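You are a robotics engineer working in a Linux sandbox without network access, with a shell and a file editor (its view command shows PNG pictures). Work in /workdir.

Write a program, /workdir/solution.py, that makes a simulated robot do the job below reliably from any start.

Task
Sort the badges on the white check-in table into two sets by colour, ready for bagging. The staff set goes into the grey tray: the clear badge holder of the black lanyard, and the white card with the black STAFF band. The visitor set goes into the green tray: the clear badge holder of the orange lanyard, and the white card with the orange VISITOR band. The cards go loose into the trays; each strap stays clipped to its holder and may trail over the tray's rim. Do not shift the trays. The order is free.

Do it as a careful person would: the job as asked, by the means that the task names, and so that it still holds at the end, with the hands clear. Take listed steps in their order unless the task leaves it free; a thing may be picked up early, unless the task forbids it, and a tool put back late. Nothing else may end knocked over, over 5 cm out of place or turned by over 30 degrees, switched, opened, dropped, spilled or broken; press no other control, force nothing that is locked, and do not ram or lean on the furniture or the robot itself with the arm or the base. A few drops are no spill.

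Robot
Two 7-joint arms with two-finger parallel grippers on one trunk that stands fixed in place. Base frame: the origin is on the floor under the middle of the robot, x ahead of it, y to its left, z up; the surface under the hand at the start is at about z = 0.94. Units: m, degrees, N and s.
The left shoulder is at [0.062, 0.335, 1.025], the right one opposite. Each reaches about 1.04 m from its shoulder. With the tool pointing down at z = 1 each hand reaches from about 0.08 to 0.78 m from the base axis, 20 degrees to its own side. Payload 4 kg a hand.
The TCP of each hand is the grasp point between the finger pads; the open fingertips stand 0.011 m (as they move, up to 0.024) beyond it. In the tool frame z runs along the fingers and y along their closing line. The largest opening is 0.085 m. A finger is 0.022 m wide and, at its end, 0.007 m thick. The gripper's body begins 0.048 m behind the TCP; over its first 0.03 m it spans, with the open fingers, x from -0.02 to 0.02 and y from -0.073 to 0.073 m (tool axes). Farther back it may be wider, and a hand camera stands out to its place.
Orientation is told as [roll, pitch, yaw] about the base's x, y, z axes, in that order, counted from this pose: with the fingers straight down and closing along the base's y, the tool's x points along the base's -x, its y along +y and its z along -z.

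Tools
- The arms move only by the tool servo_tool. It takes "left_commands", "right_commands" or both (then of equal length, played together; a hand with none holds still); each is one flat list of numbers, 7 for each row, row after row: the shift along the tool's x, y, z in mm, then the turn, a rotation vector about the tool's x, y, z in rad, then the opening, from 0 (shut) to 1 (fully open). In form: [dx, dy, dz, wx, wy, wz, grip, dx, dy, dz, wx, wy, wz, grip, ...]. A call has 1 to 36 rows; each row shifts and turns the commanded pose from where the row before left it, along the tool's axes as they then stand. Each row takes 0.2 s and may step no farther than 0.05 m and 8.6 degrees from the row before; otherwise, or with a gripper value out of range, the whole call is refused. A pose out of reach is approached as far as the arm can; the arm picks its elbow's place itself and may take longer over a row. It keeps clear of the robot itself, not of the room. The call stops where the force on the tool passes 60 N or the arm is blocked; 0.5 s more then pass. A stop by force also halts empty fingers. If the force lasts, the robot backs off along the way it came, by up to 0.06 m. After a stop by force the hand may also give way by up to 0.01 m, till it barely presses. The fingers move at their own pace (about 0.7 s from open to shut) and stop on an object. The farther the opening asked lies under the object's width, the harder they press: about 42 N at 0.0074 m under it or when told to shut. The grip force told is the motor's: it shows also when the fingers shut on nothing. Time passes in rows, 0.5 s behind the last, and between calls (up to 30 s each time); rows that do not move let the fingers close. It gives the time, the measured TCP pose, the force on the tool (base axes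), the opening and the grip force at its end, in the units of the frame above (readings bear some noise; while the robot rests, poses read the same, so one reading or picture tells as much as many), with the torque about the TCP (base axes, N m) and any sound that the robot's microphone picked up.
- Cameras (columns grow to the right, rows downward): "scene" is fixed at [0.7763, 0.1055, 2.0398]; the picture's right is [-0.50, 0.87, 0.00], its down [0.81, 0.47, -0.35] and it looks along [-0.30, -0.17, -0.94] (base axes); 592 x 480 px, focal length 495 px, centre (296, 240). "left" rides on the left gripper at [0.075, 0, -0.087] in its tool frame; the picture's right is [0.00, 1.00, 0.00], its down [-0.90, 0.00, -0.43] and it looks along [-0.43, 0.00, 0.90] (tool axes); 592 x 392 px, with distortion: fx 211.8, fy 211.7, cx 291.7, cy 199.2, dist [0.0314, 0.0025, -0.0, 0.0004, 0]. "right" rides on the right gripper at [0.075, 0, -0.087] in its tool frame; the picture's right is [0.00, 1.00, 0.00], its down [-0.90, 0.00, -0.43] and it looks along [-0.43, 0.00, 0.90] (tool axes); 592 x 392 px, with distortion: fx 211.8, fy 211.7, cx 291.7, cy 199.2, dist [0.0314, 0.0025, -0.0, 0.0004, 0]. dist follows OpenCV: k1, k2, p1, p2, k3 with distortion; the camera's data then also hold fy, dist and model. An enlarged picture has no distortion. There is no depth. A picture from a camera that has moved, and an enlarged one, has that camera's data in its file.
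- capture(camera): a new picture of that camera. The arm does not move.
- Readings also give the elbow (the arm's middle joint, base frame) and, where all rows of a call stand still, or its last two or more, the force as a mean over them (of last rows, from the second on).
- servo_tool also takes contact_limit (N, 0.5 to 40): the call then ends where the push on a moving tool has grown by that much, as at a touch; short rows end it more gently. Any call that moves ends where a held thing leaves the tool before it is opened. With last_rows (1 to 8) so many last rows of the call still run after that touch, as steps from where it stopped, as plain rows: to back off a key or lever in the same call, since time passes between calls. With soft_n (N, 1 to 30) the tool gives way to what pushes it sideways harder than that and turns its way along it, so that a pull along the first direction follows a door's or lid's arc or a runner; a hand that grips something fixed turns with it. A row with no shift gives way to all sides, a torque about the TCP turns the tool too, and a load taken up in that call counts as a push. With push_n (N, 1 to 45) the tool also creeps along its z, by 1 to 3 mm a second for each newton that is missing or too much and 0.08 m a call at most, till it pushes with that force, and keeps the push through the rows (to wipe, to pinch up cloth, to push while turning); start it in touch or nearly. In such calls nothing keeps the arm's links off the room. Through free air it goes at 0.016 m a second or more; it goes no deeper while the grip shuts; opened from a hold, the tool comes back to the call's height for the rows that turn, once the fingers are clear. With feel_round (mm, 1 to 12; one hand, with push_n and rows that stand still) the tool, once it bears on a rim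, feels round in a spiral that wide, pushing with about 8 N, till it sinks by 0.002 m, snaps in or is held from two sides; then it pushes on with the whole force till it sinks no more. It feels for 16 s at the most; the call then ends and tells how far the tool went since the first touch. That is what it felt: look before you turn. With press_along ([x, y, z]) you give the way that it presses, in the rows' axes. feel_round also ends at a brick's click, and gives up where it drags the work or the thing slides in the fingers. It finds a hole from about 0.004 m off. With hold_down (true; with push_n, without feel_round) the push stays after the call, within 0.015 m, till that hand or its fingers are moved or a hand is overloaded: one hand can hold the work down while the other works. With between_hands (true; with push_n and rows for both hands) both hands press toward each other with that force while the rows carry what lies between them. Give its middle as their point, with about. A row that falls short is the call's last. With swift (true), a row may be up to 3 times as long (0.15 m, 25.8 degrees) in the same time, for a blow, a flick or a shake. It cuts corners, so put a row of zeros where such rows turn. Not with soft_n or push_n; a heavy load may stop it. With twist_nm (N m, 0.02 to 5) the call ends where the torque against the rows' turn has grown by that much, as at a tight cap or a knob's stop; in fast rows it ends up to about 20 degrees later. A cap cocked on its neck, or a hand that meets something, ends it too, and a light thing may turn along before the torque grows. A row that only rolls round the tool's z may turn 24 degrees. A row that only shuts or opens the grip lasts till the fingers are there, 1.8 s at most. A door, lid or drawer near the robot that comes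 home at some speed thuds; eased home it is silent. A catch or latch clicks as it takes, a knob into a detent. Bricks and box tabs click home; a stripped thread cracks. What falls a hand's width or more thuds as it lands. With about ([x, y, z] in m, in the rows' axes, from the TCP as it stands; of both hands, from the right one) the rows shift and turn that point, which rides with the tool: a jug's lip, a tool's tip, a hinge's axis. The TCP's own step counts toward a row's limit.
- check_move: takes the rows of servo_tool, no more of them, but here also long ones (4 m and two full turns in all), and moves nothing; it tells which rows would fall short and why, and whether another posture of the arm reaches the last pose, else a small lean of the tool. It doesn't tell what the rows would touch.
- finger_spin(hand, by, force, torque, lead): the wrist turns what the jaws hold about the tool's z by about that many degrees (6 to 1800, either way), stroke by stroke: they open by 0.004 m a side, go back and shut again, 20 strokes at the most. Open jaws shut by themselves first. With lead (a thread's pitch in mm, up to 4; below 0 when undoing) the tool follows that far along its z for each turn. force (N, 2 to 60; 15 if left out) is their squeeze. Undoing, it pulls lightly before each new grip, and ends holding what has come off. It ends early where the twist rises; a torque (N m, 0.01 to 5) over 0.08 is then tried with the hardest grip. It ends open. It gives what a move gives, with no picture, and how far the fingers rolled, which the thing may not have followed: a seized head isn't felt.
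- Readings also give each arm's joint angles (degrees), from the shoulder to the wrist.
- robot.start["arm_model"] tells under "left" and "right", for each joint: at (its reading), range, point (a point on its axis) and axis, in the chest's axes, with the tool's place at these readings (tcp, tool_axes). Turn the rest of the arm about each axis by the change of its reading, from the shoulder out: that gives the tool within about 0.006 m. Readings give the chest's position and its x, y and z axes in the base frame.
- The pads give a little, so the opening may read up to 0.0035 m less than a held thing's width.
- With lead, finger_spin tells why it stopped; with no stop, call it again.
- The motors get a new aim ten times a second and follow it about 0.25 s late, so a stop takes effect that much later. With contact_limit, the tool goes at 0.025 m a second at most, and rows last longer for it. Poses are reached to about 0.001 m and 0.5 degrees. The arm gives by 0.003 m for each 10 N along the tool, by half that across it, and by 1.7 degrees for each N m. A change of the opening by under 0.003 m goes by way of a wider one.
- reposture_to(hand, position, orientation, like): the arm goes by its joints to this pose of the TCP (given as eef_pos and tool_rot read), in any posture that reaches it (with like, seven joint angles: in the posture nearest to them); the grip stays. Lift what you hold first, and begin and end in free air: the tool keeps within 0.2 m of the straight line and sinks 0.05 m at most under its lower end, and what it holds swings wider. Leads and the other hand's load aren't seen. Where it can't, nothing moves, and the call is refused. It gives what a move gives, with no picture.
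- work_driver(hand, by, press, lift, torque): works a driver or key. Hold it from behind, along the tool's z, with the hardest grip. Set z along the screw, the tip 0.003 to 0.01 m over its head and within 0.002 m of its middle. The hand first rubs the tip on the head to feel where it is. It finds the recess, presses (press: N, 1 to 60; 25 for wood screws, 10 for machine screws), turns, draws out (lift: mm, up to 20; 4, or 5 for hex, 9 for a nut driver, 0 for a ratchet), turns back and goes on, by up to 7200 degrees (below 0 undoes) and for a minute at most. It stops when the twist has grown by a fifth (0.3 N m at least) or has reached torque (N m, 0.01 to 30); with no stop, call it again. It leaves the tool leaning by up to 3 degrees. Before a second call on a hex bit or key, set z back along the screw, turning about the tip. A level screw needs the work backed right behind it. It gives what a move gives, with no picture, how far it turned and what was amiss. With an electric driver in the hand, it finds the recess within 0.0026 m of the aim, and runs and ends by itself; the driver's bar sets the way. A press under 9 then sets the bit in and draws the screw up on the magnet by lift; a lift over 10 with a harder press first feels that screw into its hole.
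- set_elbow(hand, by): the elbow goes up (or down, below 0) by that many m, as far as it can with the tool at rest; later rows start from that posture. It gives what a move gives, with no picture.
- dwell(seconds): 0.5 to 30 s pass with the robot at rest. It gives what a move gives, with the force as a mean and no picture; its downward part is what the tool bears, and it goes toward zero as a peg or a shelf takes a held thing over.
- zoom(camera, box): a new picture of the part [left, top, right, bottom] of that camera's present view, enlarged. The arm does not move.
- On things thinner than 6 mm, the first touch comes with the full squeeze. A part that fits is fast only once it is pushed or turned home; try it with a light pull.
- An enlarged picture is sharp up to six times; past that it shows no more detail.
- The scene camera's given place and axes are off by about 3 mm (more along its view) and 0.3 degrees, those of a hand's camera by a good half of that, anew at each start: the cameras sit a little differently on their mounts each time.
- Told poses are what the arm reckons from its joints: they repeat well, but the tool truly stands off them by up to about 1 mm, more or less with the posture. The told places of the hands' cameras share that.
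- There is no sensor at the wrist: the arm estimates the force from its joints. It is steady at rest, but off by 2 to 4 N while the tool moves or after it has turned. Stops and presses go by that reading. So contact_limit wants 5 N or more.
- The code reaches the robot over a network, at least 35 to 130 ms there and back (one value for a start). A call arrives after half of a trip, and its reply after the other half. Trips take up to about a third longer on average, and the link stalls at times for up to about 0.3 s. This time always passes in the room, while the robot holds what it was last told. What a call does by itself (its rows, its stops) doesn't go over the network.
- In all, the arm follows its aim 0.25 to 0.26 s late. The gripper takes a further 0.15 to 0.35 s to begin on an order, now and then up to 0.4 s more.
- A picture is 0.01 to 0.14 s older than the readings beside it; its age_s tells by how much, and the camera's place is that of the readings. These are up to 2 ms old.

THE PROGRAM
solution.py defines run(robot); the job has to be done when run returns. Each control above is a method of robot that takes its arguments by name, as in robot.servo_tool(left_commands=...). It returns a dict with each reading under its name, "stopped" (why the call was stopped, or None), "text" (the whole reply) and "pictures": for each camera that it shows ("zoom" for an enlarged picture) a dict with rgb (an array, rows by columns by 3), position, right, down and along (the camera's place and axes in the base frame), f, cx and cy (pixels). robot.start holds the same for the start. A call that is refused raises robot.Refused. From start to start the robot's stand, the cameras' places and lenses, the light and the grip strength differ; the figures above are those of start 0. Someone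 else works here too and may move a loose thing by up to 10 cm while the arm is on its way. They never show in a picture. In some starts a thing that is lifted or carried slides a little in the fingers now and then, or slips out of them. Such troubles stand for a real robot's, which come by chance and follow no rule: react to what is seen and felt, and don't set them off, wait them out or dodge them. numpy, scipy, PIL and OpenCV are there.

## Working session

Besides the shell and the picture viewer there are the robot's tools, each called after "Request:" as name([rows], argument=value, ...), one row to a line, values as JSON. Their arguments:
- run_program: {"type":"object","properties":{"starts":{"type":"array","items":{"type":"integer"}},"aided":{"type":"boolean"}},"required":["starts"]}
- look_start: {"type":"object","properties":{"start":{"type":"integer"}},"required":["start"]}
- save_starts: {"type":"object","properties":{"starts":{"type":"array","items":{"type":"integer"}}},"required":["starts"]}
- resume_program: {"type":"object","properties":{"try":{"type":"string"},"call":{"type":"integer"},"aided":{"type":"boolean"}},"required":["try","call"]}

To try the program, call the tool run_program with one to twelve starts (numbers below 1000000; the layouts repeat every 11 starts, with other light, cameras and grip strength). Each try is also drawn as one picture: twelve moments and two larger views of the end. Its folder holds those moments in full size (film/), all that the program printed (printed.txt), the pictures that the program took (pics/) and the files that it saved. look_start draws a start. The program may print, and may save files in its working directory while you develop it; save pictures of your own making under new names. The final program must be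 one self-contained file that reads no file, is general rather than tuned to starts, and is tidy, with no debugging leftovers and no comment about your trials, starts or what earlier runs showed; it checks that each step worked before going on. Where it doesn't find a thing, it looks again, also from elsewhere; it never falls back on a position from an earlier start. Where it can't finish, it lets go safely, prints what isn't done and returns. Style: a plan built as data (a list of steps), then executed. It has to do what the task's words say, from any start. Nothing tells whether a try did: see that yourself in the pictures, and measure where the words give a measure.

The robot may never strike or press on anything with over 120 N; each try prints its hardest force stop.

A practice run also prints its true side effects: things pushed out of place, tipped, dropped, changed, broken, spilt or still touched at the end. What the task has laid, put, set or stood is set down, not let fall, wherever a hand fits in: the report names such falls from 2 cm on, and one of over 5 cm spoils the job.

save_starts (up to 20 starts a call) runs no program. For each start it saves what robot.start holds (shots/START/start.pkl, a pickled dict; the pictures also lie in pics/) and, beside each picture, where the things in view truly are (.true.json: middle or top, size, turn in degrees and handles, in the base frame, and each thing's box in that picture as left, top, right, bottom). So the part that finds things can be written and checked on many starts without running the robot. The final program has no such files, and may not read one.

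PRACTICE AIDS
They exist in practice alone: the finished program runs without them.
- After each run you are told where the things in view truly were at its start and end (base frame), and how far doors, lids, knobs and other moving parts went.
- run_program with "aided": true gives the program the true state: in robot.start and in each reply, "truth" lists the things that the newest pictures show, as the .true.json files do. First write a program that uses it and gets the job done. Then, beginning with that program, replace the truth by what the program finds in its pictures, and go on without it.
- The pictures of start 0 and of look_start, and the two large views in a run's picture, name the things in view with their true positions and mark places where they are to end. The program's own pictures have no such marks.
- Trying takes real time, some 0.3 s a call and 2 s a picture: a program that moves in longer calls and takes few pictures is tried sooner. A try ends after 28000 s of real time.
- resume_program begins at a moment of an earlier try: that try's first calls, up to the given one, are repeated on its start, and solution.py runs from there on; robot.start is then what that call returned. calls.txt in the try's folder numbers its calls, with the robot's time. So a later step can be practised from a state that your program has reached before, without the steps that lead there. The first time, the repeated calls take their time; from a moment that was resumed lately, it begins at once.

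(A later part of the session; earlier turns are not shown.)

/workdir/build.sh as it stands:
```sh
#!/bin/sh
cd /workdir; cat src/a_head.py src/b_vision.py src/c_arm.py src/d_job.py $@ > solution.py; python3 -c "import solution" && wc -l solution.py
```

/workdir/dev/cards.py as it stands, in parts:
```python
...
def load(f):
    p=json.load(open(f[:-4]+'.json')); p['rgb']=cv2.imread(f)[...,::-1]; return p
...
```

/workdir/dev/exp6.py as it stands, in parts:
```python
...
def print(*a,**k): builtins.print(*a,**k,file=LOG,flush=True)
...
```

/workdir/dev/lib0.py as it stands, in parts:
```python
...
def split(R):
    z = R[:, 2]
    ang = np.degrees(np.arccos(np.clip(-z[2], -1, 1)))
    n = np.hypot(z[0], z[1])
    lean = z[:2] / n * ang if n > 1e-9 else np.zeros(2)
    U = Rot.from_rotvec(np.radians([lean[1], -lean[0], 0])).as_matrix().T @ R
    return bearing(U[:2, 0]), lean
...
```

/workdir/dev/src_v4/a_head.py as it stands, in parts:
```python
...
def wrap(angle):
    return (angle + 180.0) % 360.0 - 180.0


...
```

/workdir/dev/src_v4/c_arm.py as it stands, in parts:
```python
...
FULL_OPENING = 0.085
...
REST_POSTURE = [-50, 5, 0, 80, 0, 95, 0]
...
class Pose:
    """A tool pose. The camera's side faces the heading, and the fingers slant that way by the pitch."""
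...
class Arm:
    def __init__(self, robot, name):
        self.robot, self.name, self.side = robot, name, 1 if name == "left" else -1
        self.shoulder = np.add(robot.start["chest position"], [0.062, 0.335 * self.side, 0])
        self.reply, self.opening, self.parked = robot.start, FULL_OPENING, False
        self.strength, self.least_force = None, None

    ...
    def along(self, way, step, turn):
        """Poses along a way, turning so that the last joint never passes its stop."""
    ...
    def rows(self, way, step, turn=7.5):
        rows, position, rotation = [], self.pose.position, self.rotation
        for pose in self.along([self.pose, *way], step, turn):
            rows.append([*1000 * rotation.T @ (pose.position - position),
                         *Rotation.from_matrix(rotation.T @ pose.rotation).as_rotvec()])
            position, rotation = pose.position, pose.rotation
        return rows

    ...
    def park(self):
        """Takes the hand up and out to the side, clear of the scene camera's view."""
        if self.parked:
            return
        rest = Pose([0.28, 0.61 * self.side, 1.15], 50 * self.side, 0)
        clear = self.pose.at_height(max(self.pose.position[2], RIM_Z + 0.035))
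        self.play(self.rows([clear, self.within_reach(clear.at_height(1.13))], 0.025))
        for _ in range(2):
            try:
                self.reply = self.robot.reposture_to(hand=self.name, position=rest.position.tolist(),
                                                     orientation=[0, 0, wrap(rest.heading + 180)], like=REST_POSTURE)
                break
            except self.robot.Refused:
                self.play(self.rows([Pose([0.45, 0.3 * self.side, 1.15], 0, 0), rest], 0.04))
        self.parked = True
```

View /workdir/viz/s.png

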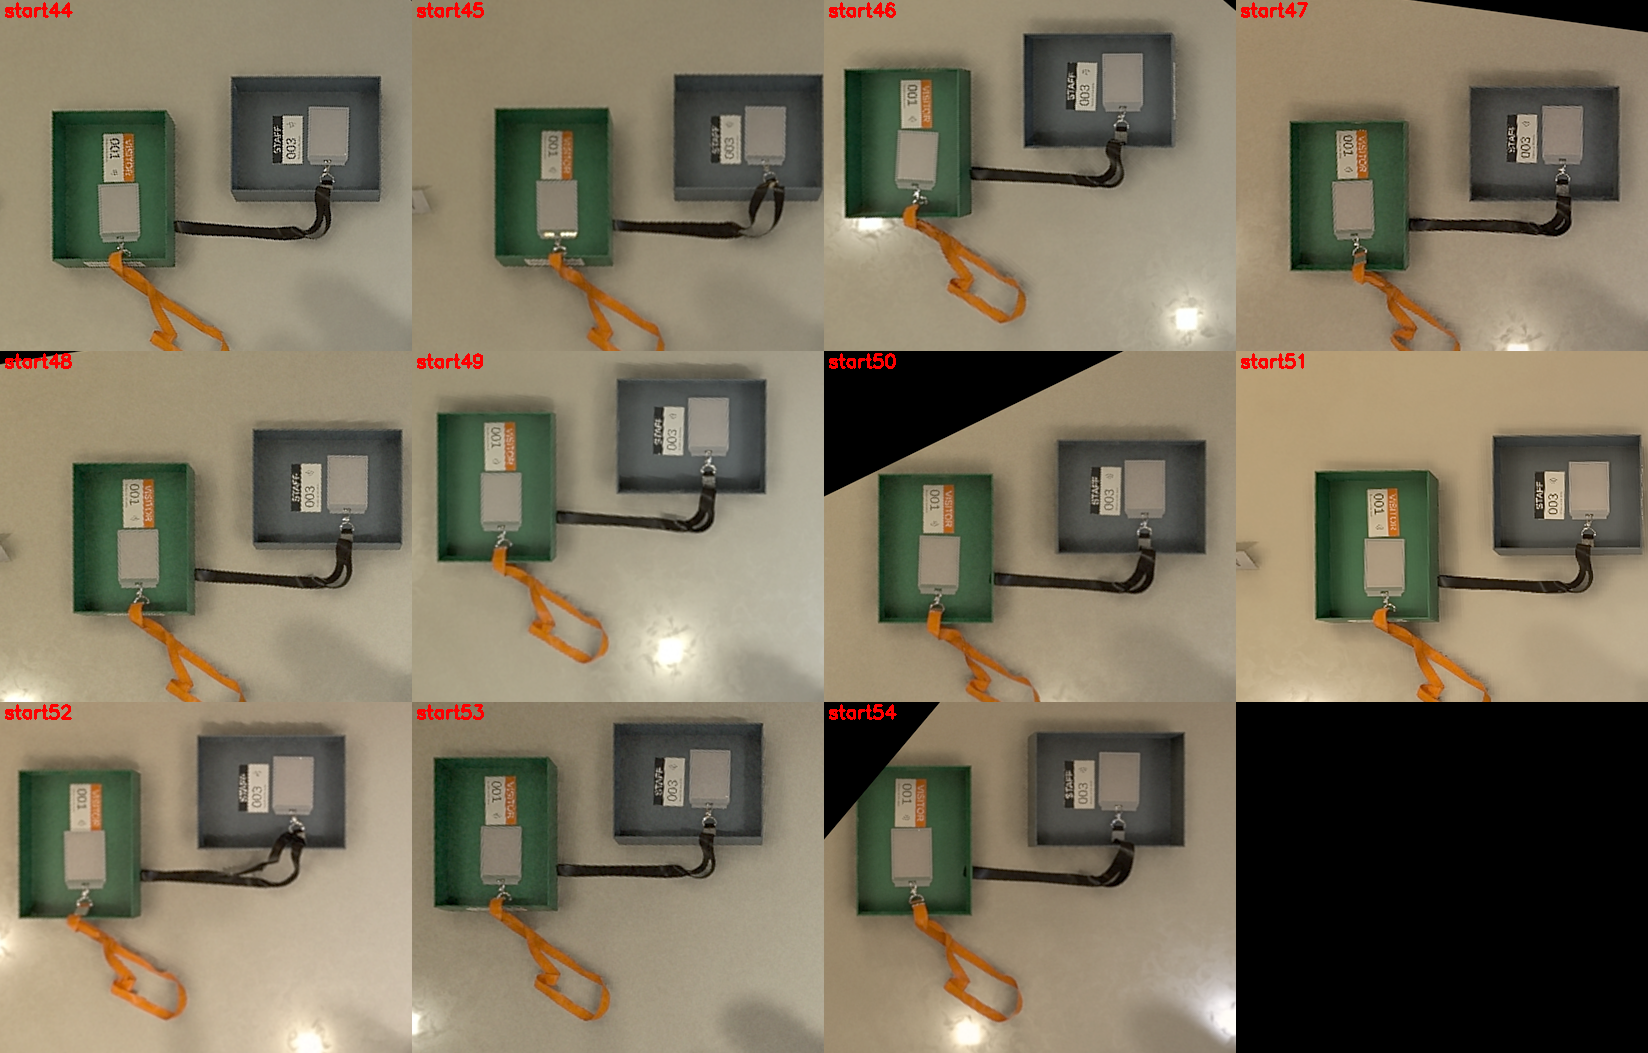

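View /workdir/runs/029_start48/film.png

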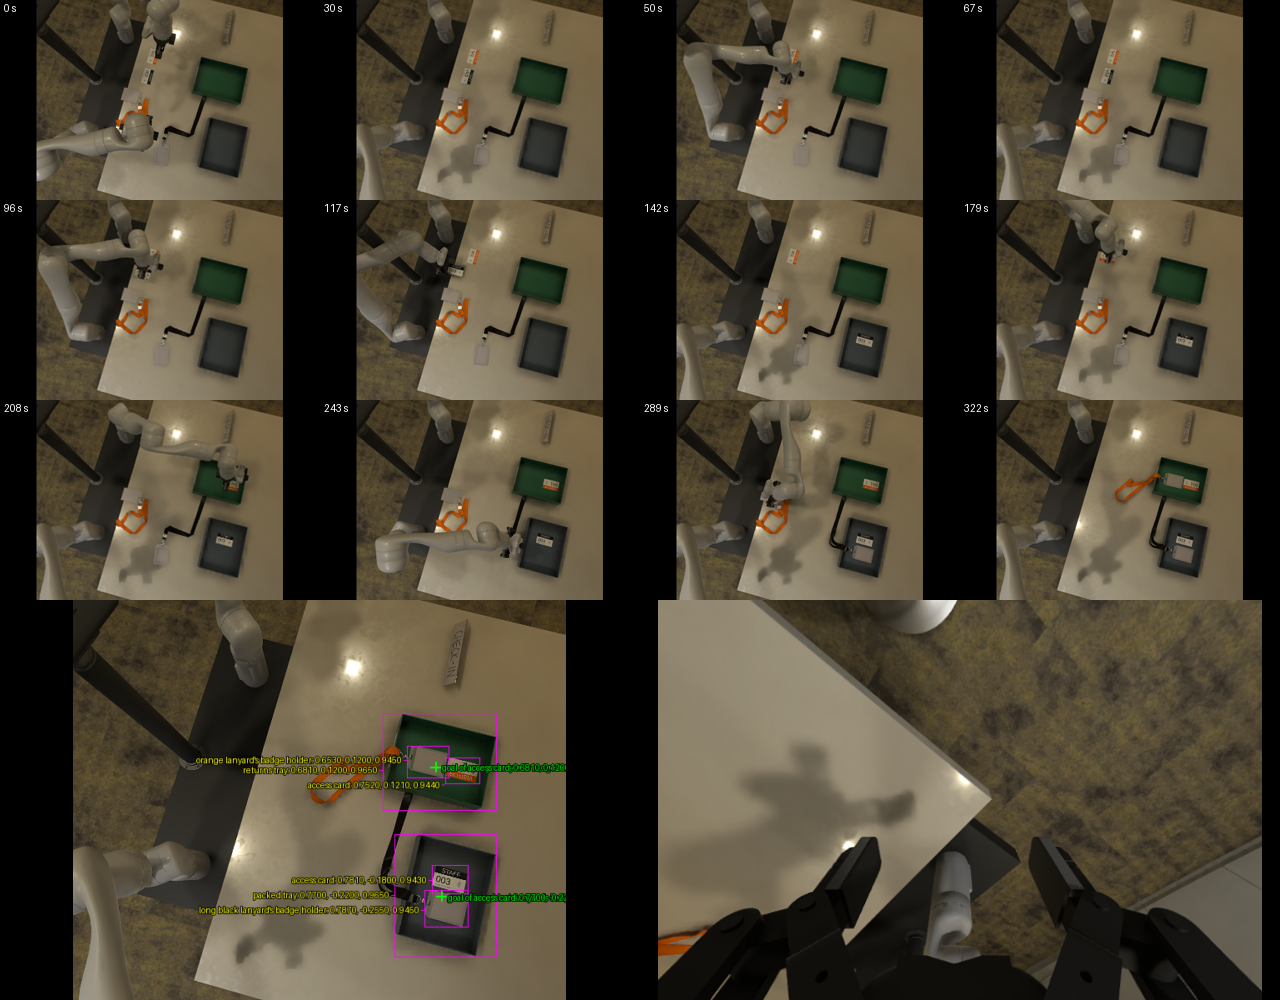

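```bash
cd /workdir && awk '{print $NF}' runs/029_start45/calls.txt | uniq -c | head -40 | tr '\n' ' ' | tr -s ' '; echo; grep -h "blocked" runs/0*/log.txt runs/0*/printed.txt | cut -c1-330; grep -h "slide_to_edge" runs/028_start37/log.txt runs/026_start37/log.txt | grep " r t" | sed 's/perform>slide_to_edge>//; s/ stopped.*//' | cut -c1-200 | tail -16; cat dev/resume.py; python3 - <<'EOF'
import pickle,glob
s=pickle.load(open(glob.glob('/workdir/shots/*/start.pkl')[0],'rb'))
print(s.keys()); 
import pprint; pprint.pprint(s['arm_model']['right'],width=200)
EOF
```

```text
 3 servo_tool 1 reposture_to 3 servo_tool 1 reposture_to 1 capture 9 zoom 1 servo_tool 1 capture 9 zoom 1 servo_tool 1 capture 9 zoom 1 servo_tool 1 capture 9 zoom 1 servo_tool 1 capture 9 zoom 1 servo_tool 1 reposture_to 1 servo_tool 1 capture 9 zoom 1 servo_tool 1 capture 9 zoom 1 servo_tool 1 capture 9 zoom 1 servo_tool 1 reposture_to 2 check_move 1 servo_tool 1 capture 1 servo_tool 1 capture 7 servo_tool 1 capture 5 servo_tool 1 check_move 
36 slide_to_edge>slide>wipe><genexpr>>glide r t70.8 p[0.2714, 0.0973, 0.965] r[-0.1, 0.1, 178.5] F[0.6, -0.1, -0.8] w0.0196 g0.4 q[-83, -38, -118, 86, -34, 76, -33] stopped in row 10 (right hand): the arm was blocked (hand on something outside); the commanded pose is now the
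106 perform>slide_to_edge>push>wipe><genexpr>>glide r t219.3 p[0.3622, 0.1712, 0.9678] r[-0.7, 15.2, 171.1] F[0.5, 1.6, -0.1] w0.0204 g0.5 q[-89, -48, -121, 68, -28, 73, -49] stopped in row 12 (right hand): the arm was blocked (hand on something outside); the commanded pose is now the
STAFF card, slide_to_edge: stopped in row 10 (right hand): the arm was blocked (hand on something outside); the commanded pose is now the measured one
STAFF card, slide_to_edge: stopped in row 12 (right hand): the arm was blocked (hand on something outside); the commanded pose is now the measured one
STAFF card, slide_to_edge: stopped in row 8 (right hand): the arm was blocked (arm near the robot's body); the commanded pose is now the measured one
108 push>wipe><genexpr>>glide r t225.9 p[0.2319, 0.1429, 0.9652] r[-0.1, 0.0, -180.0] F[2.1, -0.4, 6.0] w0.0198 g0.2 q[-83, -38, -127, 80, -31, 76, -43] 
109 push>lift>glide r t227.3 p[0.2294, 0.1426, 0.9861] r[-0.1, 0.0, -180.0] F[1.1, 0.1, -1.3] w0.0198 g0.1 q[-82, -37, -126, 78, -30, 79, -44] 
21 move r t44.5 p[0.1759, 0.0571, 1.0493] r[0.1, 0.0, 179.7] F[2.1, 1.2, -2.4] w0.0659 g0.1 q[-59, -33, -96, 89, -33, 88, -37] 
23 slide>aim>move r t46.6 p[0.2835, 0.0579, 1.0311] r[0.0, 0.0, -179.7] F[2.8, 1.9, -3.4] w0.0659 g0.1 q[-80, -37, -103, 83, -36, 88, -25] 
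25 slide>descend>move r t49.7 p[0.2895, 0.0489, 0.9702] r[-0.1, 0.2, 179.9] F[2.3, 0.7, -2.4] w0.0602 g0.0 q[-82, -37, -111, 92, -35, 76, -24] 
26 slide>descend>lower r t52.1 p[0.2882, 0.0495, 0.9599] r[-0.1, 0.2, 179.9] F[0.3, 1.2, 1.4] w0.0602 g0.2 q[-82, -37, -111, 93, -36, 75, -23]
27 slide>wipe><genexpr>>glide r t54.6 p[0.2707, 0.0563, 0.9592] r[0.0, 0.2, -179.8] F[5.7, -0.3, 14.0] w0.0614 g4.1 q[-80, -36, -113, 94, -34, 73, -26] 
28 slide>wipe><genexpr>>glide r t59.6 p[0.263, 0.0574, 0.9591] r[-0.4, 0.4, -90.4] F[0.2, 0.6, 15.6] w0.0614 g4.5 q[-89, -28, -132, 95, -23, 67, 52] 
29 slide>lift>glide r t60.9 p[0.2604, 0.0564, 0.9625] r[0.0, -0.1, -89.9] F[0.1, 1.0, 0.1] w0.0634 g0.0 q[-88, -28, -132, 94, -22, 68, 52]
30 slide>lift>glide r t62.1 p[0.2629, 0.0571, 0.9846] r[-0.1, 0.7, -90.4] F[-0.9, 1.0, -0.1] w0.0605 g0.1 q[-88, -27, -131, 92, -22, 71, 51] 
31 slide>aim>move r t65.4 p[0.2808, 0.0573, 1.0297] r[0.3, -0.1, 179.9] F[0.3, 1.8, 0.2] w0.0666 g0.0 q[-81, -35, -108, 84, -33, 86, -28] 
33 slide>descend>move r t67.2 p[0.2743, 0.0567, 0.97] r[0.0, 0.0, 179.2] F[0.6, 0.6, -0.6] w0.0198 g0.1 q[-80, -36, -111, 92, -35, 76, -27] 
34 slide>descend>lower r t68.8 p[0.2744, 0.0571, 0.9651] r[0.1, 0.1, 179.0] F[-0.7, 0.6, 1.7] w0.0198 g0.1 q[-80, -37, -111, 92, -35, 75, -27]
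35 slide>descend>lower r t70.2 p[0.2741, 0.0571, 0.9651] r[-0.1, 0.1, 179.0] F[-0.4, -0.7, 0.9] w0.0198 g0.0 q[-81, -36, -113, 93, -34, 74, -28]
36 slide>wipe><genexpr>>glide r t73.2 p[0.2323, 0.057, 0.9652] r[0.0, 0.3, 179.7] F[2.7, 0.3, 7.6] w0.0198 g0.6 q[-73, -34, -111, 96, -33, 73, -31] 
37 slide>lift>glide r t74.6 p[0.2294, 0.0564, 0.9866] r[-0.4, 0.0, -179.8] F[-0.6, -1.1, -0.6] w0.0198 g0.1 q[-72, -33, -110, 94, -32, 76, -32] 
dict_keys(['stopped', 'text', 'time', 'left_eef_pos', 'left_tool_rot', 'left_contact_force', 'left_moment', 'left_width', 'left_gripper_force', 'left_joint angles', 'left_elbow', 'right_eef_pos', 'right_tool_rot', 'right_contact_force', 'right_moment', 'right_width', 'right_gripper_force', 'right_joint angles', 'right_elbow', 'chest position', 'chest axes', 'pictures', 'arm_model'])
{'at': [33.49, 6.81, -1.55, 74.39, 0.18, 98.82, 145.04],
 'axis': [[0.0, 0.0, 1.0], [-0.5517, 0.834, 0.0], [-0.0989, -0.0654, -0.9929], [-0.574, 0.8189, 0.0032], [-0.8095, -0.5668, -0.153], [-0.5736, 0.8191, 0.0001], [0.0004, 0.0001, 1.0]],
 'point': [[0.06, -0.33, -0.1284], [0.063, -0.3345, 0.0], [0.0873, -0.326, 0.2089], [0.1044, -0.307, 0.4178], [0.2695, -0.1837, 0.4497], [0.3552, -0.1235, 0.4659], [0.355, -0.1234, 0.2985]],
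 'range': [[-175.0, 175.0], [-126.0, 126.0], [-175.0, 175.0], [2.0, 145.0], [-175.0, 175.0], [-117.0, 117.0], [-175.0, 175.0]],
 'slides': [False, False, False, False, False, False, False],
 'tcp': [0.3549, -0.1234, 0.1564],
 'tool_axes': [[-1.0, -0.0007, 0.0004], [-0.0007, 1.0, -0.0001], [-0.0004, -0.0001, -1.0]]}
```

View /workdir/runs/029_start48/film/02_50s.png

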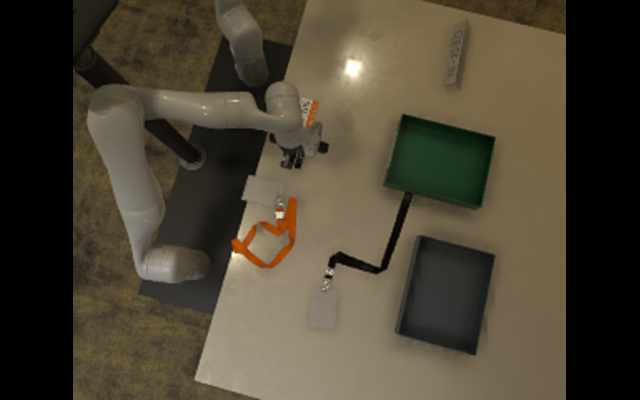

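```bash
cd /workdir && cat > dev/mast.py <<'EOF'
import sys,re,glob,pickle,json,numpy as np,collections
from scipy.spatial.transform import Rotation as R
s=pickle.load(open(glob.glob('/workdir/shots/*/start.pkl')[0],'rb')); M=s['arm_model']
def fk(h,q):
    m=M[h]; P=np.array(m['point']+[m['tcp']]); A=np.array(m['axis'])
    for i in range(7):
        r=R.from_rotvec(A[i]*np.radians(q[i]-m['at'][i])); P[i+1:]=P[i]+r.apply(P[i+1:]-P[i]); A[i+1:]=r.apply(A[i+1:]) if i<6 else A[i+1:]
    return P+[0,0,1.0247]
MAST=np.array([-0.04,0])
if __name__=='__main__':
  for d in sorted(sum((glob.glob(f'/workdir/runs/{a}*') for a in sys.argv[1:]),[])):
    out={}
    for l in open(d+'/log.txt'):
        m=re.match(r'(\d+) (\S+) ([lr]) t.* q(\[[^\]]*\])',l)
        if m:
            P=fk('left' if m[3]=='l' else 'right',eval(m[4]))[[1,3,5,7]]
            pts=np.vstack([np.linspace(a,b,30) for a,b in zip(P,P[1:])]); g=np.linalg.norm(pts[:,:2]-MAST,axis=1)
            k=m[3]+':'+m[2].replace('perform>','').split('>')[0][:5]; out[k]=min(out.get(k,(9,)),(round(g.min(),3),round(g.argmin()/30,1),int(m[1])))
    print(d[-11:],*[f'{k} {v[0]}@{v[1]}#{v[2]}' for k,v in out.items() if v[0]<0.2],sep=' | ')
EOF
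python3 - <<'EOF'
import json,numpy as np
p=json.load(open('/workdir/runs/028_start38/pics/249_scene.json'))
def ray(u,v): return np.array(p['along'])+np.array(p['right'])*(u-p['cx'])/p['f']+np.array(p['down'])*(v-p['cy'])/p['f']
e=np.array(p['position'])
for u,v in ((215,118),(298,103),(152,175)):
    r=ray(u/0.9,v/0.9); print(np.round(e+r*(0.74-e[2])/r[2],3))
EOF
python3 dev/mast.py 023 028
```

```text
[-0.052 -0.014  0.74 ]
[0.064 0.325 0.74 ]
[ 0.05  -0.353  0.74 ]
023_start36 | r:slide 0.087@1.0#26 | r:pick_ 0.062@1.6#39 | l:pick_ 0.18@1.8#92
023_start37 | r:slide 0.086@1.0#26 | r:pick_ 0.056@1.7#39 | r:withd 0.118@1.0#104
023_start38 | r:pick_ 0.17@1.6#38
023_start39 | r:slide 0.086@1.0#56 | r:withd 0.126@1.0#38 | r:pick_ 0.063@1.6#76 | l:pick_ 0.173@1.8#131
023_start40 | r:slide 0.084@1.0#84 | r:pick_ 0.057@1.7#38 | r:withd 0.118@1.0#103
023_start41 | r:pick_ 0.169@1.6#38
023_start42 | r:pick_ 0.174@1.6#39
023_start43 | r:pick_ 0.174@1.6#39
028_start37 | r:pick_ 0.117@1.1#111 | l:pick_ 0.186@2.0#165 | r:slide 0.087@1.0#105
028_start38 | r:withd 0.114@1.0#108 | r:pick_ 0.176@1.6#145 | r:slide 0.081@1.0#106
028_start41 | r:pick_ 0.172@1.2#110 | r:slide 0.196@1.3#91
```

```bash
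cd /workdir && python3 - <<'EOF'
from dev.sub import sub, between
sub('src/c_arm.py',[
('''        self.reply, self.opening, self.parked = robot.start, FULL_OPENING, False
''','''        self.rest, self.ahead = Pose([0.28, 0.61 * self.side, 1.15], 50 * self.side, 0), Pose([0.54, 0.25 * self.side, 1.15], 0, 0)
        self.reply, self.opening, self.parked = robot.start, FULL_OPENING, False
'''),
('''        self.rest, self.ahead = Pose([0.28, 0.61 * self.side, 1.15], 50 * self.side, 0), Pose([0.54, 0.25 * self.side, 1.15], 0, 0)
''','''        self.rest = Pose([0.28, 0.61 * self.side, 1.15], 50 * self.side, 0)
        self.ahead = Pose([0.54, 0.25 * self.side, 1.15], 0, 0)
'''),
('''        rows, position, rotation = [], self.pose.position, self.rotation
        for pose in self.along([self.pose, *way], step, turn):
''','''        """From rest the arm first reaches ahead, which keeps its elbow away from the robot's mast."""
        rows, position, rotation = [], self.pose.position, self.rotation
        for pose in self.along([self.pose, self.ahead, *way] if self.parked else [self.pose, *way], step, turn):
'''),
('''        rest = Pose([0.28, 0.61 * self.side, 1.15], 50 * self.side, 0)
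        clear''','''        clear'''),
('''                self.reply = self.robot.reposture_to(hand=self.name, position=rest.position.tolist(),
                                                     orientation=[0, 0, wrap(rest.heading + 180)], like=REST_POSTURE)
''','''                self.reply = self.robot.reposture_to(
                    hand=self.name, position=self.rest.position.tolist(),
                    orientation=[0, 0, wrap(self.rest.heading + 180)], like=REST_POSTURE)
'''),
('self.rows([Pose([0.45, 0.3 * self.side, 1.15], 0, 0), rest], 0.04)','self.rows([self.ahead, self.rest], 0.04)'),
])
EOF
sed -i 's/MAST=np.array(\[-0.04,0\])/MAST=np.array([-0.047,0])/' dev/mast.py; ./build.sh && python3 dev/lint.py && ./build.sh dev/harness.py; python3 dev/sheet.py 3 0.8 $(python3 dev/pic.py 029_start45 9 20 31 42 53 66 77 88 14)
```

```text
1123 solution.py
unused run 1107
1161 solution.py
```

View /workdir/viz/s.png

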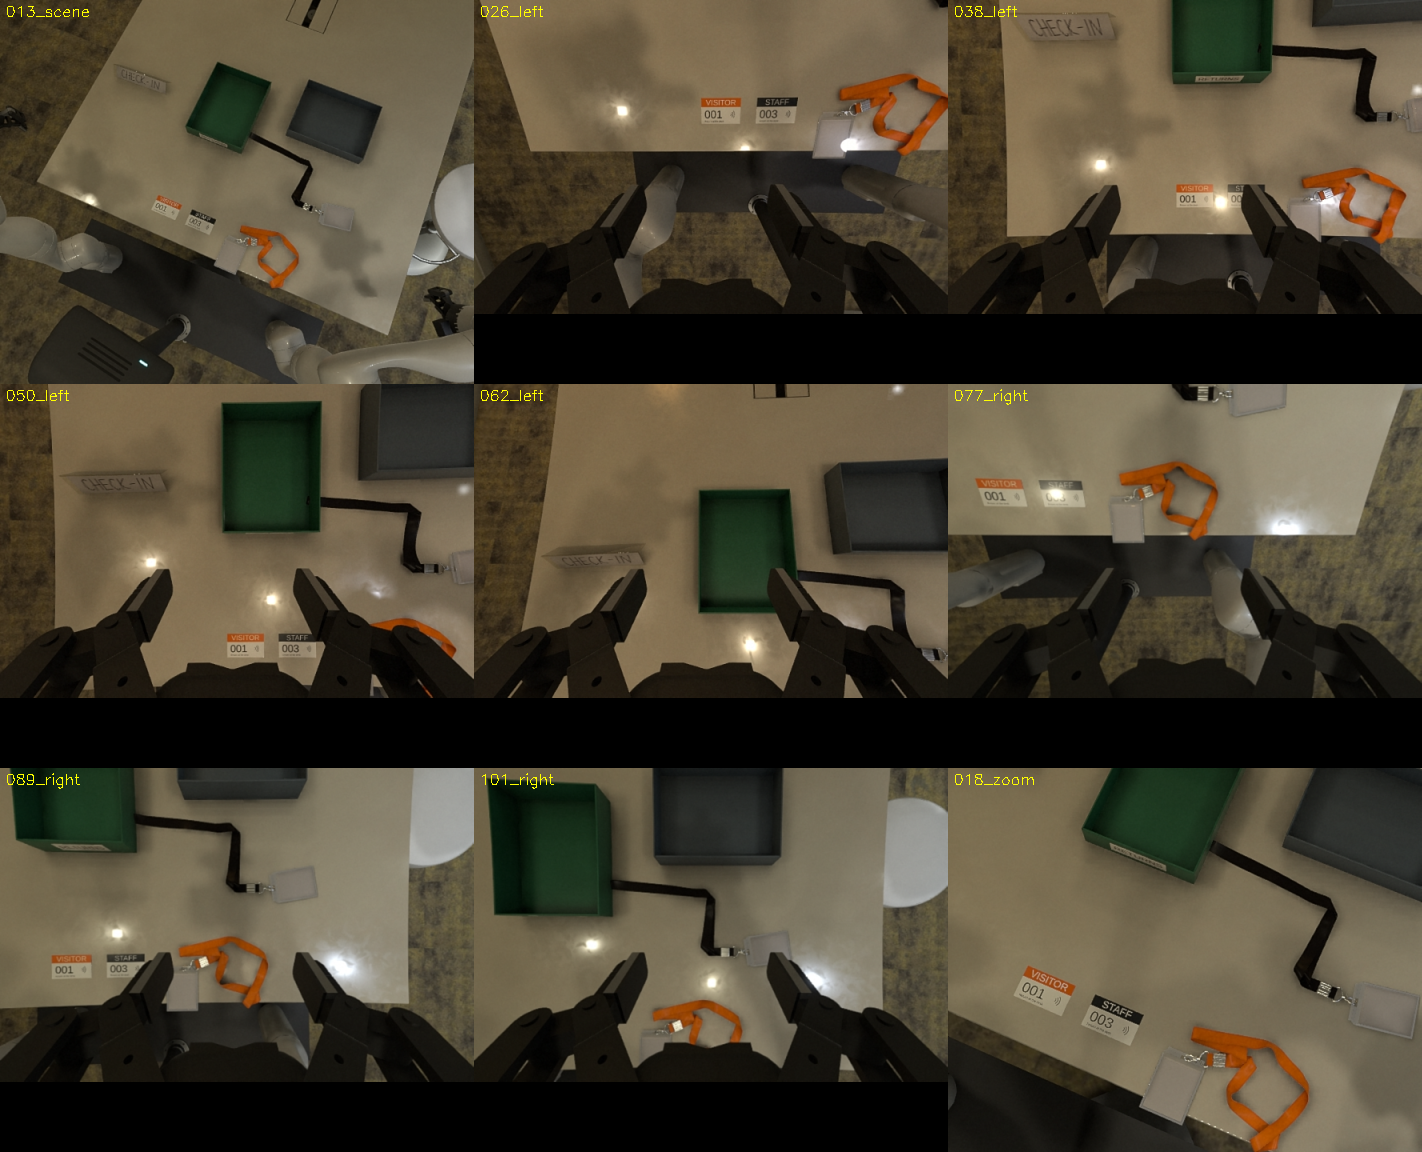

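Request:
run_program(starts=[45,39], aided=true)

```text
start 45: the program ran to its end; ended at 353 s after 275 calls; force stops 0; side effects: none; picture: runs/030_start45/film.png
truly, at the start (base frame, m): long black lanyard's badge holder middle [0.475, -0.34, 0.942], turned -81.0 degrees; packed tray middle [0.77, -0.22, 0.965], turned 0.0 degrees; orange lanyard's badge holder middle [0.235, -0.08, 0.942], turned -180.0 degrees; returns tray middle [0.68, 0.12, 0.965], turned -90.0 degrees; access card middle [0.29, 0.05, 0.94], turned -90.0 degrees; access card middle [0.29, 0.17, 0.94], turned -90.0 degrees; orange lanyard middle [0.288, -0.189, 0.945], its own corners [[0.291, -0.144, 0.941], [0.31, -0.138, 0.943], [0.292, -0.144, 0.943], [0.31, -0.137, 0.941]], 76% lying open; tape crimp middle [0.296, -0.126, 0.943], turned to 8.8 degrees (shut -170.0, open 170.0); swivel ring middle [0.289, -0.108, 0.944], turned to -0.0 degrees (shut 0.0, open 360.0); snap hook middle [0.283, -0.088, 0.943], turned to -71.0 degrees (shut -76.0, open 75.0); tape crimp middle [0.469, -0.247, 0.942], turned to -5.9 degrees (shut -170.0, open 170.0); swivel ring middle [0.469, -0.266, 0.943], turned to -0.0 degrees (shut 0.0, open 360.0); snap hook middle [0.468, -0.287, 0.943], turned to -9.3 degrees (shut -75.0, open 75.0); long black lanyard middle [0.576, -0.138, 0.943], its own corners [[0.479, -0.231, 0.941], [0.479, -0.231, 0.943], [0.459, -0.231, 0.943], [0.459, -0.231, 0.941]], 61% lying open
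truly, at the end (base frame, m): long black lanyard's badge holder middle [0.787, -0.254, 0.945], turned 0.0 degrees; packed tray middle [0.77, -0.22, 0.965], turned 0.0 degrees; orange lanyard's badge holder middle [0.65, 0.121, 0.945], turned 1.0 degrees; returns tray middle [0.681, 0.12, 0.965], turned -90.0 degrees; access card middle [0.781, -0.183, 0.943], turned 0.0 degrees; access card middle [0.75, 0.121, 0.944], turned -179.0 degrees
truly, parts that move: tape crimp turns from -170 (shut) to 170 (open) degrees: 8.8 at the start, 8.8 to 8.8 on the way, 8.8 at the end; swivel ring turns from 0 (shut) to 360 (open) degrees: -0 at the start, -0 to -0 on the way, -0 at the end; snap hook turns from -76 (shut) to 75 (open) degrees: -71 at the start, -71 to -71 on the way, -71 at the end; tape crimp turns from -170 (shut) to 170 (open) degrees: -5.9 at the start, -6.3 to -5.9 on the way, -6.3 at the end; swivel ring turns from 0 (shut) to 360 (open) degrees: -0 at the start, -0 to -0 on the way, -0 at the end; snap hook turns from -75 (shut) to 75 (open) degrees: -9.3 at the start, -9.3 to -9.3 on the way, -9.3 at the end; snap hook turns from -75 (shut) to 75 (open) degrees: -9.3 at the start, -9.3 to 12 on the way, -2.8 at the end; swivel ring turns from 0 (shut) to 360 (open) degrees: -0 at the start, -0 to 12.2 on the way, 0 at the end

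start 39: the program ran to its end; ended at 303 s after 183 calls; force stops 0; side effects: none; picture: runs/030_start39/film.png
truly, at the start (base frame, m): long black lanyard's badge holder middle [0.475, -0.29, 0.942], turned -81.0 degrees; packed tray middle [0.77, -0.17, 0.965], turned 0.0 degrees; orange lanyard's badge holder middle [0.235, -0.03, 0.942], turned -180.0 degrees; returns tray middle [0.68, 0.17, 0.965], turned -90.0 degrees; access card middle [0.29, 0.1, 0.94], turned -90.0 degrees; access card middle [0.29, 0.22, 0.94], turned -90.0 degrees; orange lanyard middle [0.288, -0.139, 0.945], its own corners [[0.291, -0.094, 0.941], [0.31, -0.088, 0.943], [0.292, -0.094, 0.943], [0.31, -0.087, 0.941]], 76% lying open; tape crimp middle [0.296, -0.076, 0.943], turned to 8.8 degrees (shut -170.0, open 170.0); swivel ring middle [0.289, -0.058, 0.944], turned to -0.0 degrees (shut 0.0, open 360.0); snap hook middle [0.283, -0.038, 0.943], turned to -71.0 degrees (shut -76.0, open 75.0); tape crimp middle [0.469, -0.197, 0.942], turned to -5.9 degrees (shut -170.0, open 170.0); swivel ring middle [0.469, -0.216, 0.943], turned to -0.0 degrees (shut 0.0, open 360.0); snap hook middle [0.468, -0.237, 0.943], turned to -9.3 degrees (shut -75.0, open 75.0); long black lanyard middle [0.576, -0.088, 0.943], its own corners [[0.479, -0.181, 0.941], [0.479, -0.181, 0.943], [0.459, -0.181, 0.943], [0.459, -0.181, 0.941]], 61% lying open
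truly, at the end (base frame, m): long black lanyard's badge holder middle [0.786, -0.206, 0.945], turned 0.0 degrees; packed tray middle [0.77, -0.17, 0.965], turned 0.0 degrees; orange lanyard's badge holder middle [0.65, 0.171, 0.945], turned 0.0 degrees; returns tray middle [0.68, 0.17, 0.965], turned -90.0 degrees; access card middle [0.78, -0.134, 0.943], turned 0.0 degrees; access card middle [0.749, 0.171, 0.944], turned -179.0 degrees; check-in sign middle [0.67, 0.497, 0.961], turned -88.0 degrees
truly, parts that move: tape crimp turns from -170 (shut) to 170 (open) degrees: 8.8 at the start, 8.8 to 8.8 on the way, 8.8 at the end; swivel ring turns from 0 (shut) to 360 (open) degrees: -0 at the start, -0 to -0 on the way, -0 at the end; snap hook turns from -76 (shut) to 75 (open) degrees: -71 at the start, -71 to -71 on the way, -71 at the end; tape crimp turns from -170 (shut) to 170 (open) degrees: -5.9 at the start, -6.1 to -5.9 on the way, -6.1 at the end; swivel ring turns from 0 (shut) to 360 (open) degrees: -0 at the start, -0 to -0 on the way, -0 at the end; snap hook turns from -75 (shut) to 75 (open) degrees: -9.3 at the start, -9.3 to -9.3 on the way, -9.3 at the end; snap hook turns from -76 (shut) to 75 (open) degrees: -71 at the start, -75.9 to -70.3 on the way, -75.9 at the end; snap hook turns from -75 (shut) to 75 (open) degrees: -9.3 at the start, -9.3 to 34.7 on the way, 11.6 at the end
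```

```bash
cd /workdir && python3 dev/mast.py 030; grep "find_tray\|capture" runs/030_start45/log.txt | sed "s/ \[('.*//" | grep -v green | cut -c1-120 | head -50; grep -h "slide_to_edge\|pick_up" runs/030_start45/log.txt | grep " r t" | sed 's/perform>//; s/ stopped.*//; s/ F\[[^]]*\]//' | cut -c1-200 | head -22
```

```text
030_start39 | r:pick_ 0.115@1.7#39 | l:pick_ 0.188@2.0#91
030_start45 | r:pick_ 0.105@1.9#131 | l:pick_ 0.187@2.0#184
9 perform>locate>survey>capture scene
      find_tray ['grey'] -> None
20 perform>locate>survey>look_around>capture left
      find_tray ['grey'] -> None
31 perform>locate>survey>look_around>capture left
      find_tray ['grey'] -> None
42 perform>locate>survey>look_around>capture left
      find_tray ['grey'] -> None
53 perform>locate>survey>look_around>capture left
      find_tray ['grey'] -> None
66 perform>locate>survey>look_around>capture right
      find_tray ['grey'] -> None
77 perform>locate>survey>look_around>capture right
      find_tray ['grey'] -> None
88 perform>locate>survey>look_around>capture right
      find_tray ['grey'] -> None
99 perform>locate>survey>look_around>capture right
      find_tray ['grey'] -> F(0.7699,-0.2190,90.0)
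114 perform>slide_to_edge>capture right
116 perform>slide_to_edge>push>aim>capture right
124 perform>slide_to_edge>push>aim>capture right
132 perform>pick_up>take>aim>capture right
138 perform>carry>capture scene
      find_tray ['grey'] -> F(0.7749,-0.2197,89.2)
140 perform>carry>capture scene
      find_tray ['grey'] -> F(0.7657,-0.2185,91.4)
141 perform>carry>capture right
      find_tray_near ['grey', 'F(0.7749,-0.2197,89.2)'] -> F(0.7719,-0.2207,89.7)
148 perform>confirm>capture right
151 perform>locate>survey>capture scene
      find_tray ['grey'] -> F(0.7741,-0.2196,89.3)
164 perform>slide_to_edge>capture left
166 perform>slide_to_edge>push>aim>capture left
174 perform>slide_to_edge>push>aim>capture left
182 perform>pick_up>take>aim>capture left
188 perform>carry>capture scene
      find_tray ['grey'] -> F(0.7734,-0.2237,88.6)
190 perform>carry>capture scene
      find_tray ['grey'] -> None
191 perform>carry>capture left
198 perform>confirm>capture left
201 perform>locate>survey>capture scene
      find_tray ['grey'] -> F(0.7687,-0.2189,92.9)
214 perform>pick_up>take>aim>capture right
219 perform>carry>capture scene
      find_tray ['grey'] -> F(0.7740,-0.2197,89.5)
221 perform>carry>capture scene
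      find_tray ['grey'] -> F(0.7661,-0.2245,90.0)
222 perform>carry>capture right
      find_tray_near ['grey', 'F(0.7740,-0.2197,89.5)'] -> F(0.7710,-0.2197,90.0)
113 slide_to_edge>move r t108.3 p[0.1808, 0.0494, 1.0497] r[0.2, -0.2, 179.8] w0.0663 g0.0 q[42, 17, -40, 90, 11, 77, -84] 
115 slide_to_edge>push>aim>move r t110.3 p[0.2909, 0.05, 1.0313] r[0.0, 0.1, 179.9] w0.0663 g0.0 q[34, 24, -36, 84, 14, 76, -72] 
117 slide_to_edge>push>descend>move r t112.7 p[0.2916, 0.0487, 0.97] r[-0.1, 0.1, 179.9] w0.0604 g0.1 q[34, 27, -36, 92, 17, 67, -74] 
118 slide_to_edge>push>descend>lower r t114.9 p[0.2902, 0.0497, 0.9594] r[0.0, -0.1, -179.7] w0.0604 g0.8 q[34, 28, -36, 93, 17, 65, -74]
119 slide_to_edge>push>wipe><genexpr>>glide r t117.3 p[0.2711, 0.0507, 0.9588] r[-0.4, 0.5, 179.5] w0.062 g4.6 q[36, 26, -36, 96, 17, 63, -77] 
120 slide_to_edge>push>wipe><genexpr>>glide r t122.2 p[0.2634, 0.0497, 0.9584] r[0.0, 0.1, -90.0] w0.0624 g5.6 q[25, 33, -58, 96, 30, 68, 0] 
121 slide_to_edge>push>lift>glide r t123.2 p[0.2635, 0.0492, 0.9597] r[-0.3, 0.1, -89.8] w0.0604 g0.0 q[24, 33, -58, 95, 29, 68, 1]
122 slide_to_edge>push>lift>glide r t124.3 p[0.2628, 0.0495, 0.9836] r[-0.3, 0.2, -90.2] w0.0604 g0.0 q[24, 31, -59, 93, 27, 72, 2] 
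123 slide_to_edge>push>aim>move r t127.4 p[0.2821, 0.05, 1.0304] r[0.0, 0.3, -179.8] w0.0663 g0.1 q[35, 23, -36, 86, 14, 76, -72] 
125 slide_to_edge>push>descend>move r t129.1 p[0.2777, 0.0479, 0.9694] r[0.3, -0.2, 179.4] w0.0195 g0.0 q[36, 26, -34, 93, 15, 66, -75] 
126 slide_to_edge>push>descend>lower r t130.8 p[0.278, 0.0485, 0.9648] r[-0.2, 0.2, 179.1] w0.0195 g0.0 q[36, 26, -34, 94, 16, 65, -75]
127 slide_to_edge>push>descend>lower r t132.0 p[0.2781, 0.0484, 0.9648] r[-0.2, 0.2, 179.1] w0.0195 g0.1 q[36, 26, -34, 94, 16, 65, -75]
128 slide_to_edge>push>wipe><genexpr>>glide r t135.0 p[0.2328, 0.0492, 0.9646] r[0.0, 0.0, 179.6] w0.0195 g0.1 q[40, 23, -35, 98, 14, 64, -80] 
129 slide_to_edge>push>lift>glide r t136.3 p[0.2315, 0.0485, 0.9862] r[0.0, -0.1, -179.9] w0.0195 g0.1 q[40, 22, -35, 96, 13, 67, -78] 
131 pick_up>take>aim>move r t137.8 p[0.1813, 0.0498, 1.033] r[0.3, 25.1, -179.8] w0.0663 g0.0 q[65, 16, -34, 99, 35, 75, -109] 
133 pick_up>take>descend>move r t139.4 p[0.1863, 0.0488, 0.9733] r[-0.1, 24.8, 180.0] w0.0663 g0.1 q[66, 19, -32, 107, 39, 66, -116] 
134 pick_up>take>descend>lower r t140.4 p[0.1858, 0.0494, 0.9645] r[0.0, 24.8, -179.5] w0.0663 g0.1 q[66, 20, -32, 108, 40, 64, -116] 
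135 pick_up>take>descend>lower r t141.9 p[0.1859, 0.0498, 0.956] r[-0.2, 25.2, 179.9] w0.0663 g0.0 q[67, 21, -31, 108, 41, 63, -119] 
136 pick_up>take>squeeze>set_jaws r t143.9 p[0.1858, 0.0498, 0.9561] r[-0.2, 25.3, 179.9] w0.0541 g11.7 q[67, 21, -31, 108, 41, 64, -119] 
137 pick_up>take r t146.4 p[0.1859, 0.05, 0.9745] r[0.1, 25.1, -179.9] w0.0541 g11.2 q[66, 20, -32, 106, 39, 66, -116] 
212 pick_up>move r t256.7 p[0.4755, -0.3433, 1.0984] r[0.0, 24.8, 99.0] w0.0644 g0.1 q[9, 14, -10, 86, 27, 85, -103] 
213 pick_up>take>aim>move r t257.6 p[0.4759, -0.3444, 1.0293] r[0.2, 25.5, 98.9] w0.0851 g0.0 q[10, 17, -9, 95, 29, 75, -109] 
```

Request:
save_starts(starts=[1000,1001,1002,1003,1004,1005,1006,1007,1008,1009,1010,1011,1012,1013,1014,1015,1016,1017,1018,1019])

```text
shots/1000: start.pkl, pics/000_scene.true.json, pics/000_right.true.json, pics/000_left.true.json
shots/1001: start.pkl, pics/000_scene.true.json, pics/000_right.true.json, pics/000_left.true.json
shots/1002: start.pkl, pics/000_scene.true.json, pics/000_right.true.json, pics/000_left.true.json
shots/1003: start.pkl, pics/000_scene.true.json, pics/000_right.true.json, pics/000_left.true.json
shots/1004: start.pkl, pics/000_scene.true.json, pics/000_right.true.json, pics/000_left.true.json
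shots/1005: start.pkl, pics/000_scene.true.json, pics/000_right.true.json, pics/000_left.true.json
shots/1006: start.pkl, pics/000_scene.true.json, pics/000_right.true.json, pics/000_left.true.json
shots/1007: start.pkl, pics/000_scene.true.json, pics/000_right.true.json, pics/000_left.true.json
shots/1008: start.pkl, pics/000_scene.true.json, pics/000_right.true.json, pics/000_left.true.json
shots/1009: start.pkl, pics/000_scene.true.json, pics/000_right.true.json, pics/000_left.true.json
shots/1010: start.pkl, pics/000_scene.true.json, pics/000_right.true.json, pics/000_left.true.json
shots/1011: start.pkl, pics/000_scene.true.json, pics/000_right.true.json, pics/000_left.true.json
shots/1012: start.pkl, pics/000_scene.true.json, pics/000_right.true.json, pics/000_left.true.json
shots/1013: start.pkl, pics/000_scene.true.json, pics/000_right.true.json, pics/000_left.true.json
shots/1014: start.pkl, pics/000_scene.true.json, pics/000_right.true.json, pics/000_left.true.json
shots/1015: start.pkl, pics/000_scene.true.json, pics/000_right.true.json, pics/000_left.true.json
shots/1016: start.pkl, pics/000_scene.true.json, pics/000_right.true.json, pics/000_left.true.json
shots/1017: start.pkl, pics/000_scene.true.json, pics/000_right.true.json, pics/000_left.true.json
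shots/1018: start.pkl, pics/000_scene.true.json, pics/000_right.true.json, pics/000_left.true.json
shots/1019: start.pkl, pics/000_scene.true.json, pics/000_right.true.json, pics/000_left.true.json
```

```bash
cd /workdir && ls shots | tr '\n' ' '; ls shots/1/pics; python3 -c "
import json; print([(t['name'],t.get('centre'),t.get('yaw')) for t in json.load(open('shots/1/pics/000_scene.true.json'))][:7])" || head -c 600 shots/1/pics/000_scene.true.json
```

```text
0 1 10 1000 1001 1002 1003 1004 1005 1006 1007 1008 1009 1010 1011 1012 1013 1014 1015 1016 1017 1018 1019 11 12 13 14 15 16 17 18 19 2 3 4 5 6 7 8 9 000_left.json
000_left.png
000_left.true.json
000_right.json
000_right.png
000_right.true.json
000_scene.json
000_scene.png
000_scene.true.json
{"time_s": 0.0, "things": [{"name": "long black lanyard's badge holder", "centre": [0.475, -0.34, 0.942], "size": [0.104, 0.072, 0.003], "yaw": -81.0, "tilt": 0, "foot_top_z": [0.94, 0.943], "box": [291, 362, 328, 416]}, {"name": "packed tray", "centre": [0.77, -0.22, 0.965], "size": [0.2, 0.26, 0.05], "yaw": 0.0, "tilt": 0, "foot_top_z": [0.94, 0.99], "box": [404, 277, 516, 422]}, {"name": "orange lanyard's badge holder", "centre": [0.235, -0.08, 0.942], "size": [0.104, 0.072, 0.003], "yaw": -180.0, "tilt": 0, "foot_top_z": [0.94, 0.943], "box": [189, 232, 241, 266]}, {"name": "returns tray",Traceback (most recent call last):
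  File "<string>", line 2, in <module>
    import json; print([(t['name'],t.get('centre'),t.get('yaw')) for t in json.load(open('shots/1/pics/000_scene.true.json'))][:7])
                         ~^^^^^^^^
TypeError: string indices must be integers, not 'str'
```

Request:
save_starts(starts=[1020,1021,1022,1023,1024,1025,1026,1027,1028,1029,1030,1031,1032,1033,1034,1035,1036,1037,1038,1039])

```text
shots/1020: start.pkl, pics/000_scene.true.json, pics/000_right.true.json, pics/000_left.true.json
shots/1021: start.pkl, pics/000_scene.true.json, pics/000_right.true.json, pics/000_left.true.json
shots/1022: start.pkl, pics/000_scene.true.json, pics/000_right.true.json, pics/000_left.true.json
shots/1023: start.pkl, pics/000_scene.true.json, pics/000_right.true.json, pics/000_left.true.json
shots/1024: start.pkl, pics/000_scene.true.json, pics/000_right.true.json, pics/000_left.true.json
shots/1025: start.pkl, pics/000_scene.true.json, pics/000_right.true.json, pics/000_left.true.json
shots/1026: start.pkl, pics/000_scene.true.json, pics/000_right.true.json, pics/000_left.true.json
shots/1027: start.pkl, pics/000_scene.true.json, pics/000_right.true.json, pics/000_left.true.json
shots/1028: start.pkl, pics/000_scene.true.json, pics/000_right.true.json, pics/000_left.true.json
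shots/1029: start.pkl, pics/000_scene.true.json, pics/000_right.true.json, pics/000_left.true.json
shots/1030: start.pkl, pics/000_scene.true.json, pics/000_right.true.json, pics/000_left.true.json
shots/1031: start.pkl, pics/000_scene.true.json, pics/000_right.true.json, pics/000_left.true.json
shots/1032: start.pkl, pics/000_scene.true.json, pics/000_right.true.json, pics/000_left.true.json
shots/1033: start.pkl, pics/000_scene.true.json, pics/000_right.true.json, pics/000_left.true.json
shots/1034: start.pkl, pics/000_scene.true.json, pics/000_right.true.json, pics/000_left.true.json
shots/1035: start.pkl, pics/000_scene.true.json, pics/000_right.true.json, pics/000_left.true.json
shots/1036: start.pkl, pics/000_scene.true.json, pics/000_right.true.json, pics/000_left.true.json
shots/1037: start.pkl, pics/000_scene.true.json, pics/000_right.true.json, pics/000_left.true.json
shots/1038: start.pkl, pics/000_scene.true.json, pics/000_right.true.json, pics/000_left.true.json
shots/1039: start.pkl, pics/000_scene.true.json, pics/000_right.true.json, pics/000_left.true.json
```

Request:
save_starts(starts=[1040,1041,1042,1043,1044,1045,1046,1047,1048,1049,1050,1051,1052,1053,1054,1055,1056,1057,1058,1059])

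```text
shots/1040: start.pkl, pics/000_scene.true.json, pics/000_right.true.json, pics/000_left.true.json
shots/1041: start.pkl, pics/000_scene.true.json, pics/000_right.true.json, pics/000_left.true.json
shots/1042: start.pkl, pics/000_scene.true.json, pics/000_right.true.json, pics/000_left.true.json
shots/1043: start.pkl, pics/000_scene.true.json, pics/000_right.true.json, pics/000_left.true.json
shots/1044: start.pkl, pics/000_scene.true.json, pics/000_right.true.json, pics/000_left.true.json
shots/1045: start.pkl, pics/000_scene.true.json, pics/000_right.true.json, pics/000_left.true.json
shots/1046: start.pkl, pics/000_scene.true.json, pics/000_right.true.json, pics/000_left.true.json
shots/1047: start.pkl, pics/000_scene.true.json, pics/000_right.true.json, pics/000_left.true.json
shots/1048: start.pkl, pics/000_scene.true.json, pics/000_right.true.json, pics/000_left.true.json
shots/1049: start.pkl, pics/000_scene.true.json, pics/000_right.true.json, pics/000_left.true.json
shots/1050: start.pkl, pics/000_scene.true.json, pics/000_right.true.json, pics/000_left.true.json
shots/1051: start.pkl, pics/000_scene.true.json, pics/000_right.true.json, pics/000_left.true.json
shots/1052: start.pkl, pics/000_scene.true.json, pics/000_right.true.json, pics/000_left.true.json
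shots/1053: start.pkl, pics/000_scene.true.json, pics/000_right.true.json, pics/000_left.true.json
shots/1054: start.pkl, pics/000_scene.true.json, pics/000_right.true.json, pics/000_left.true.json
shots/1055: start.pkl, pics/000_scene.true.json, pics/000_right.true.json, pics/000_left.true.json
shots/1056: start.pkl, pics/000_scene.true.json, pics/000_right.true.json, pics/000_left.true.json
shots/1057: start.pkl, pics/000_scene.true.json, pics/000_right.true.json, pics/000_left.true.json
shots/1058: start.pkl, pics/000_scene.true.json, pics/000_right.true.json, pics/000_left.true.json
shots/1059: start.pkl, pics/000_scene.true.json, pics/000_right.true.json, pics/000_left.true.json
```

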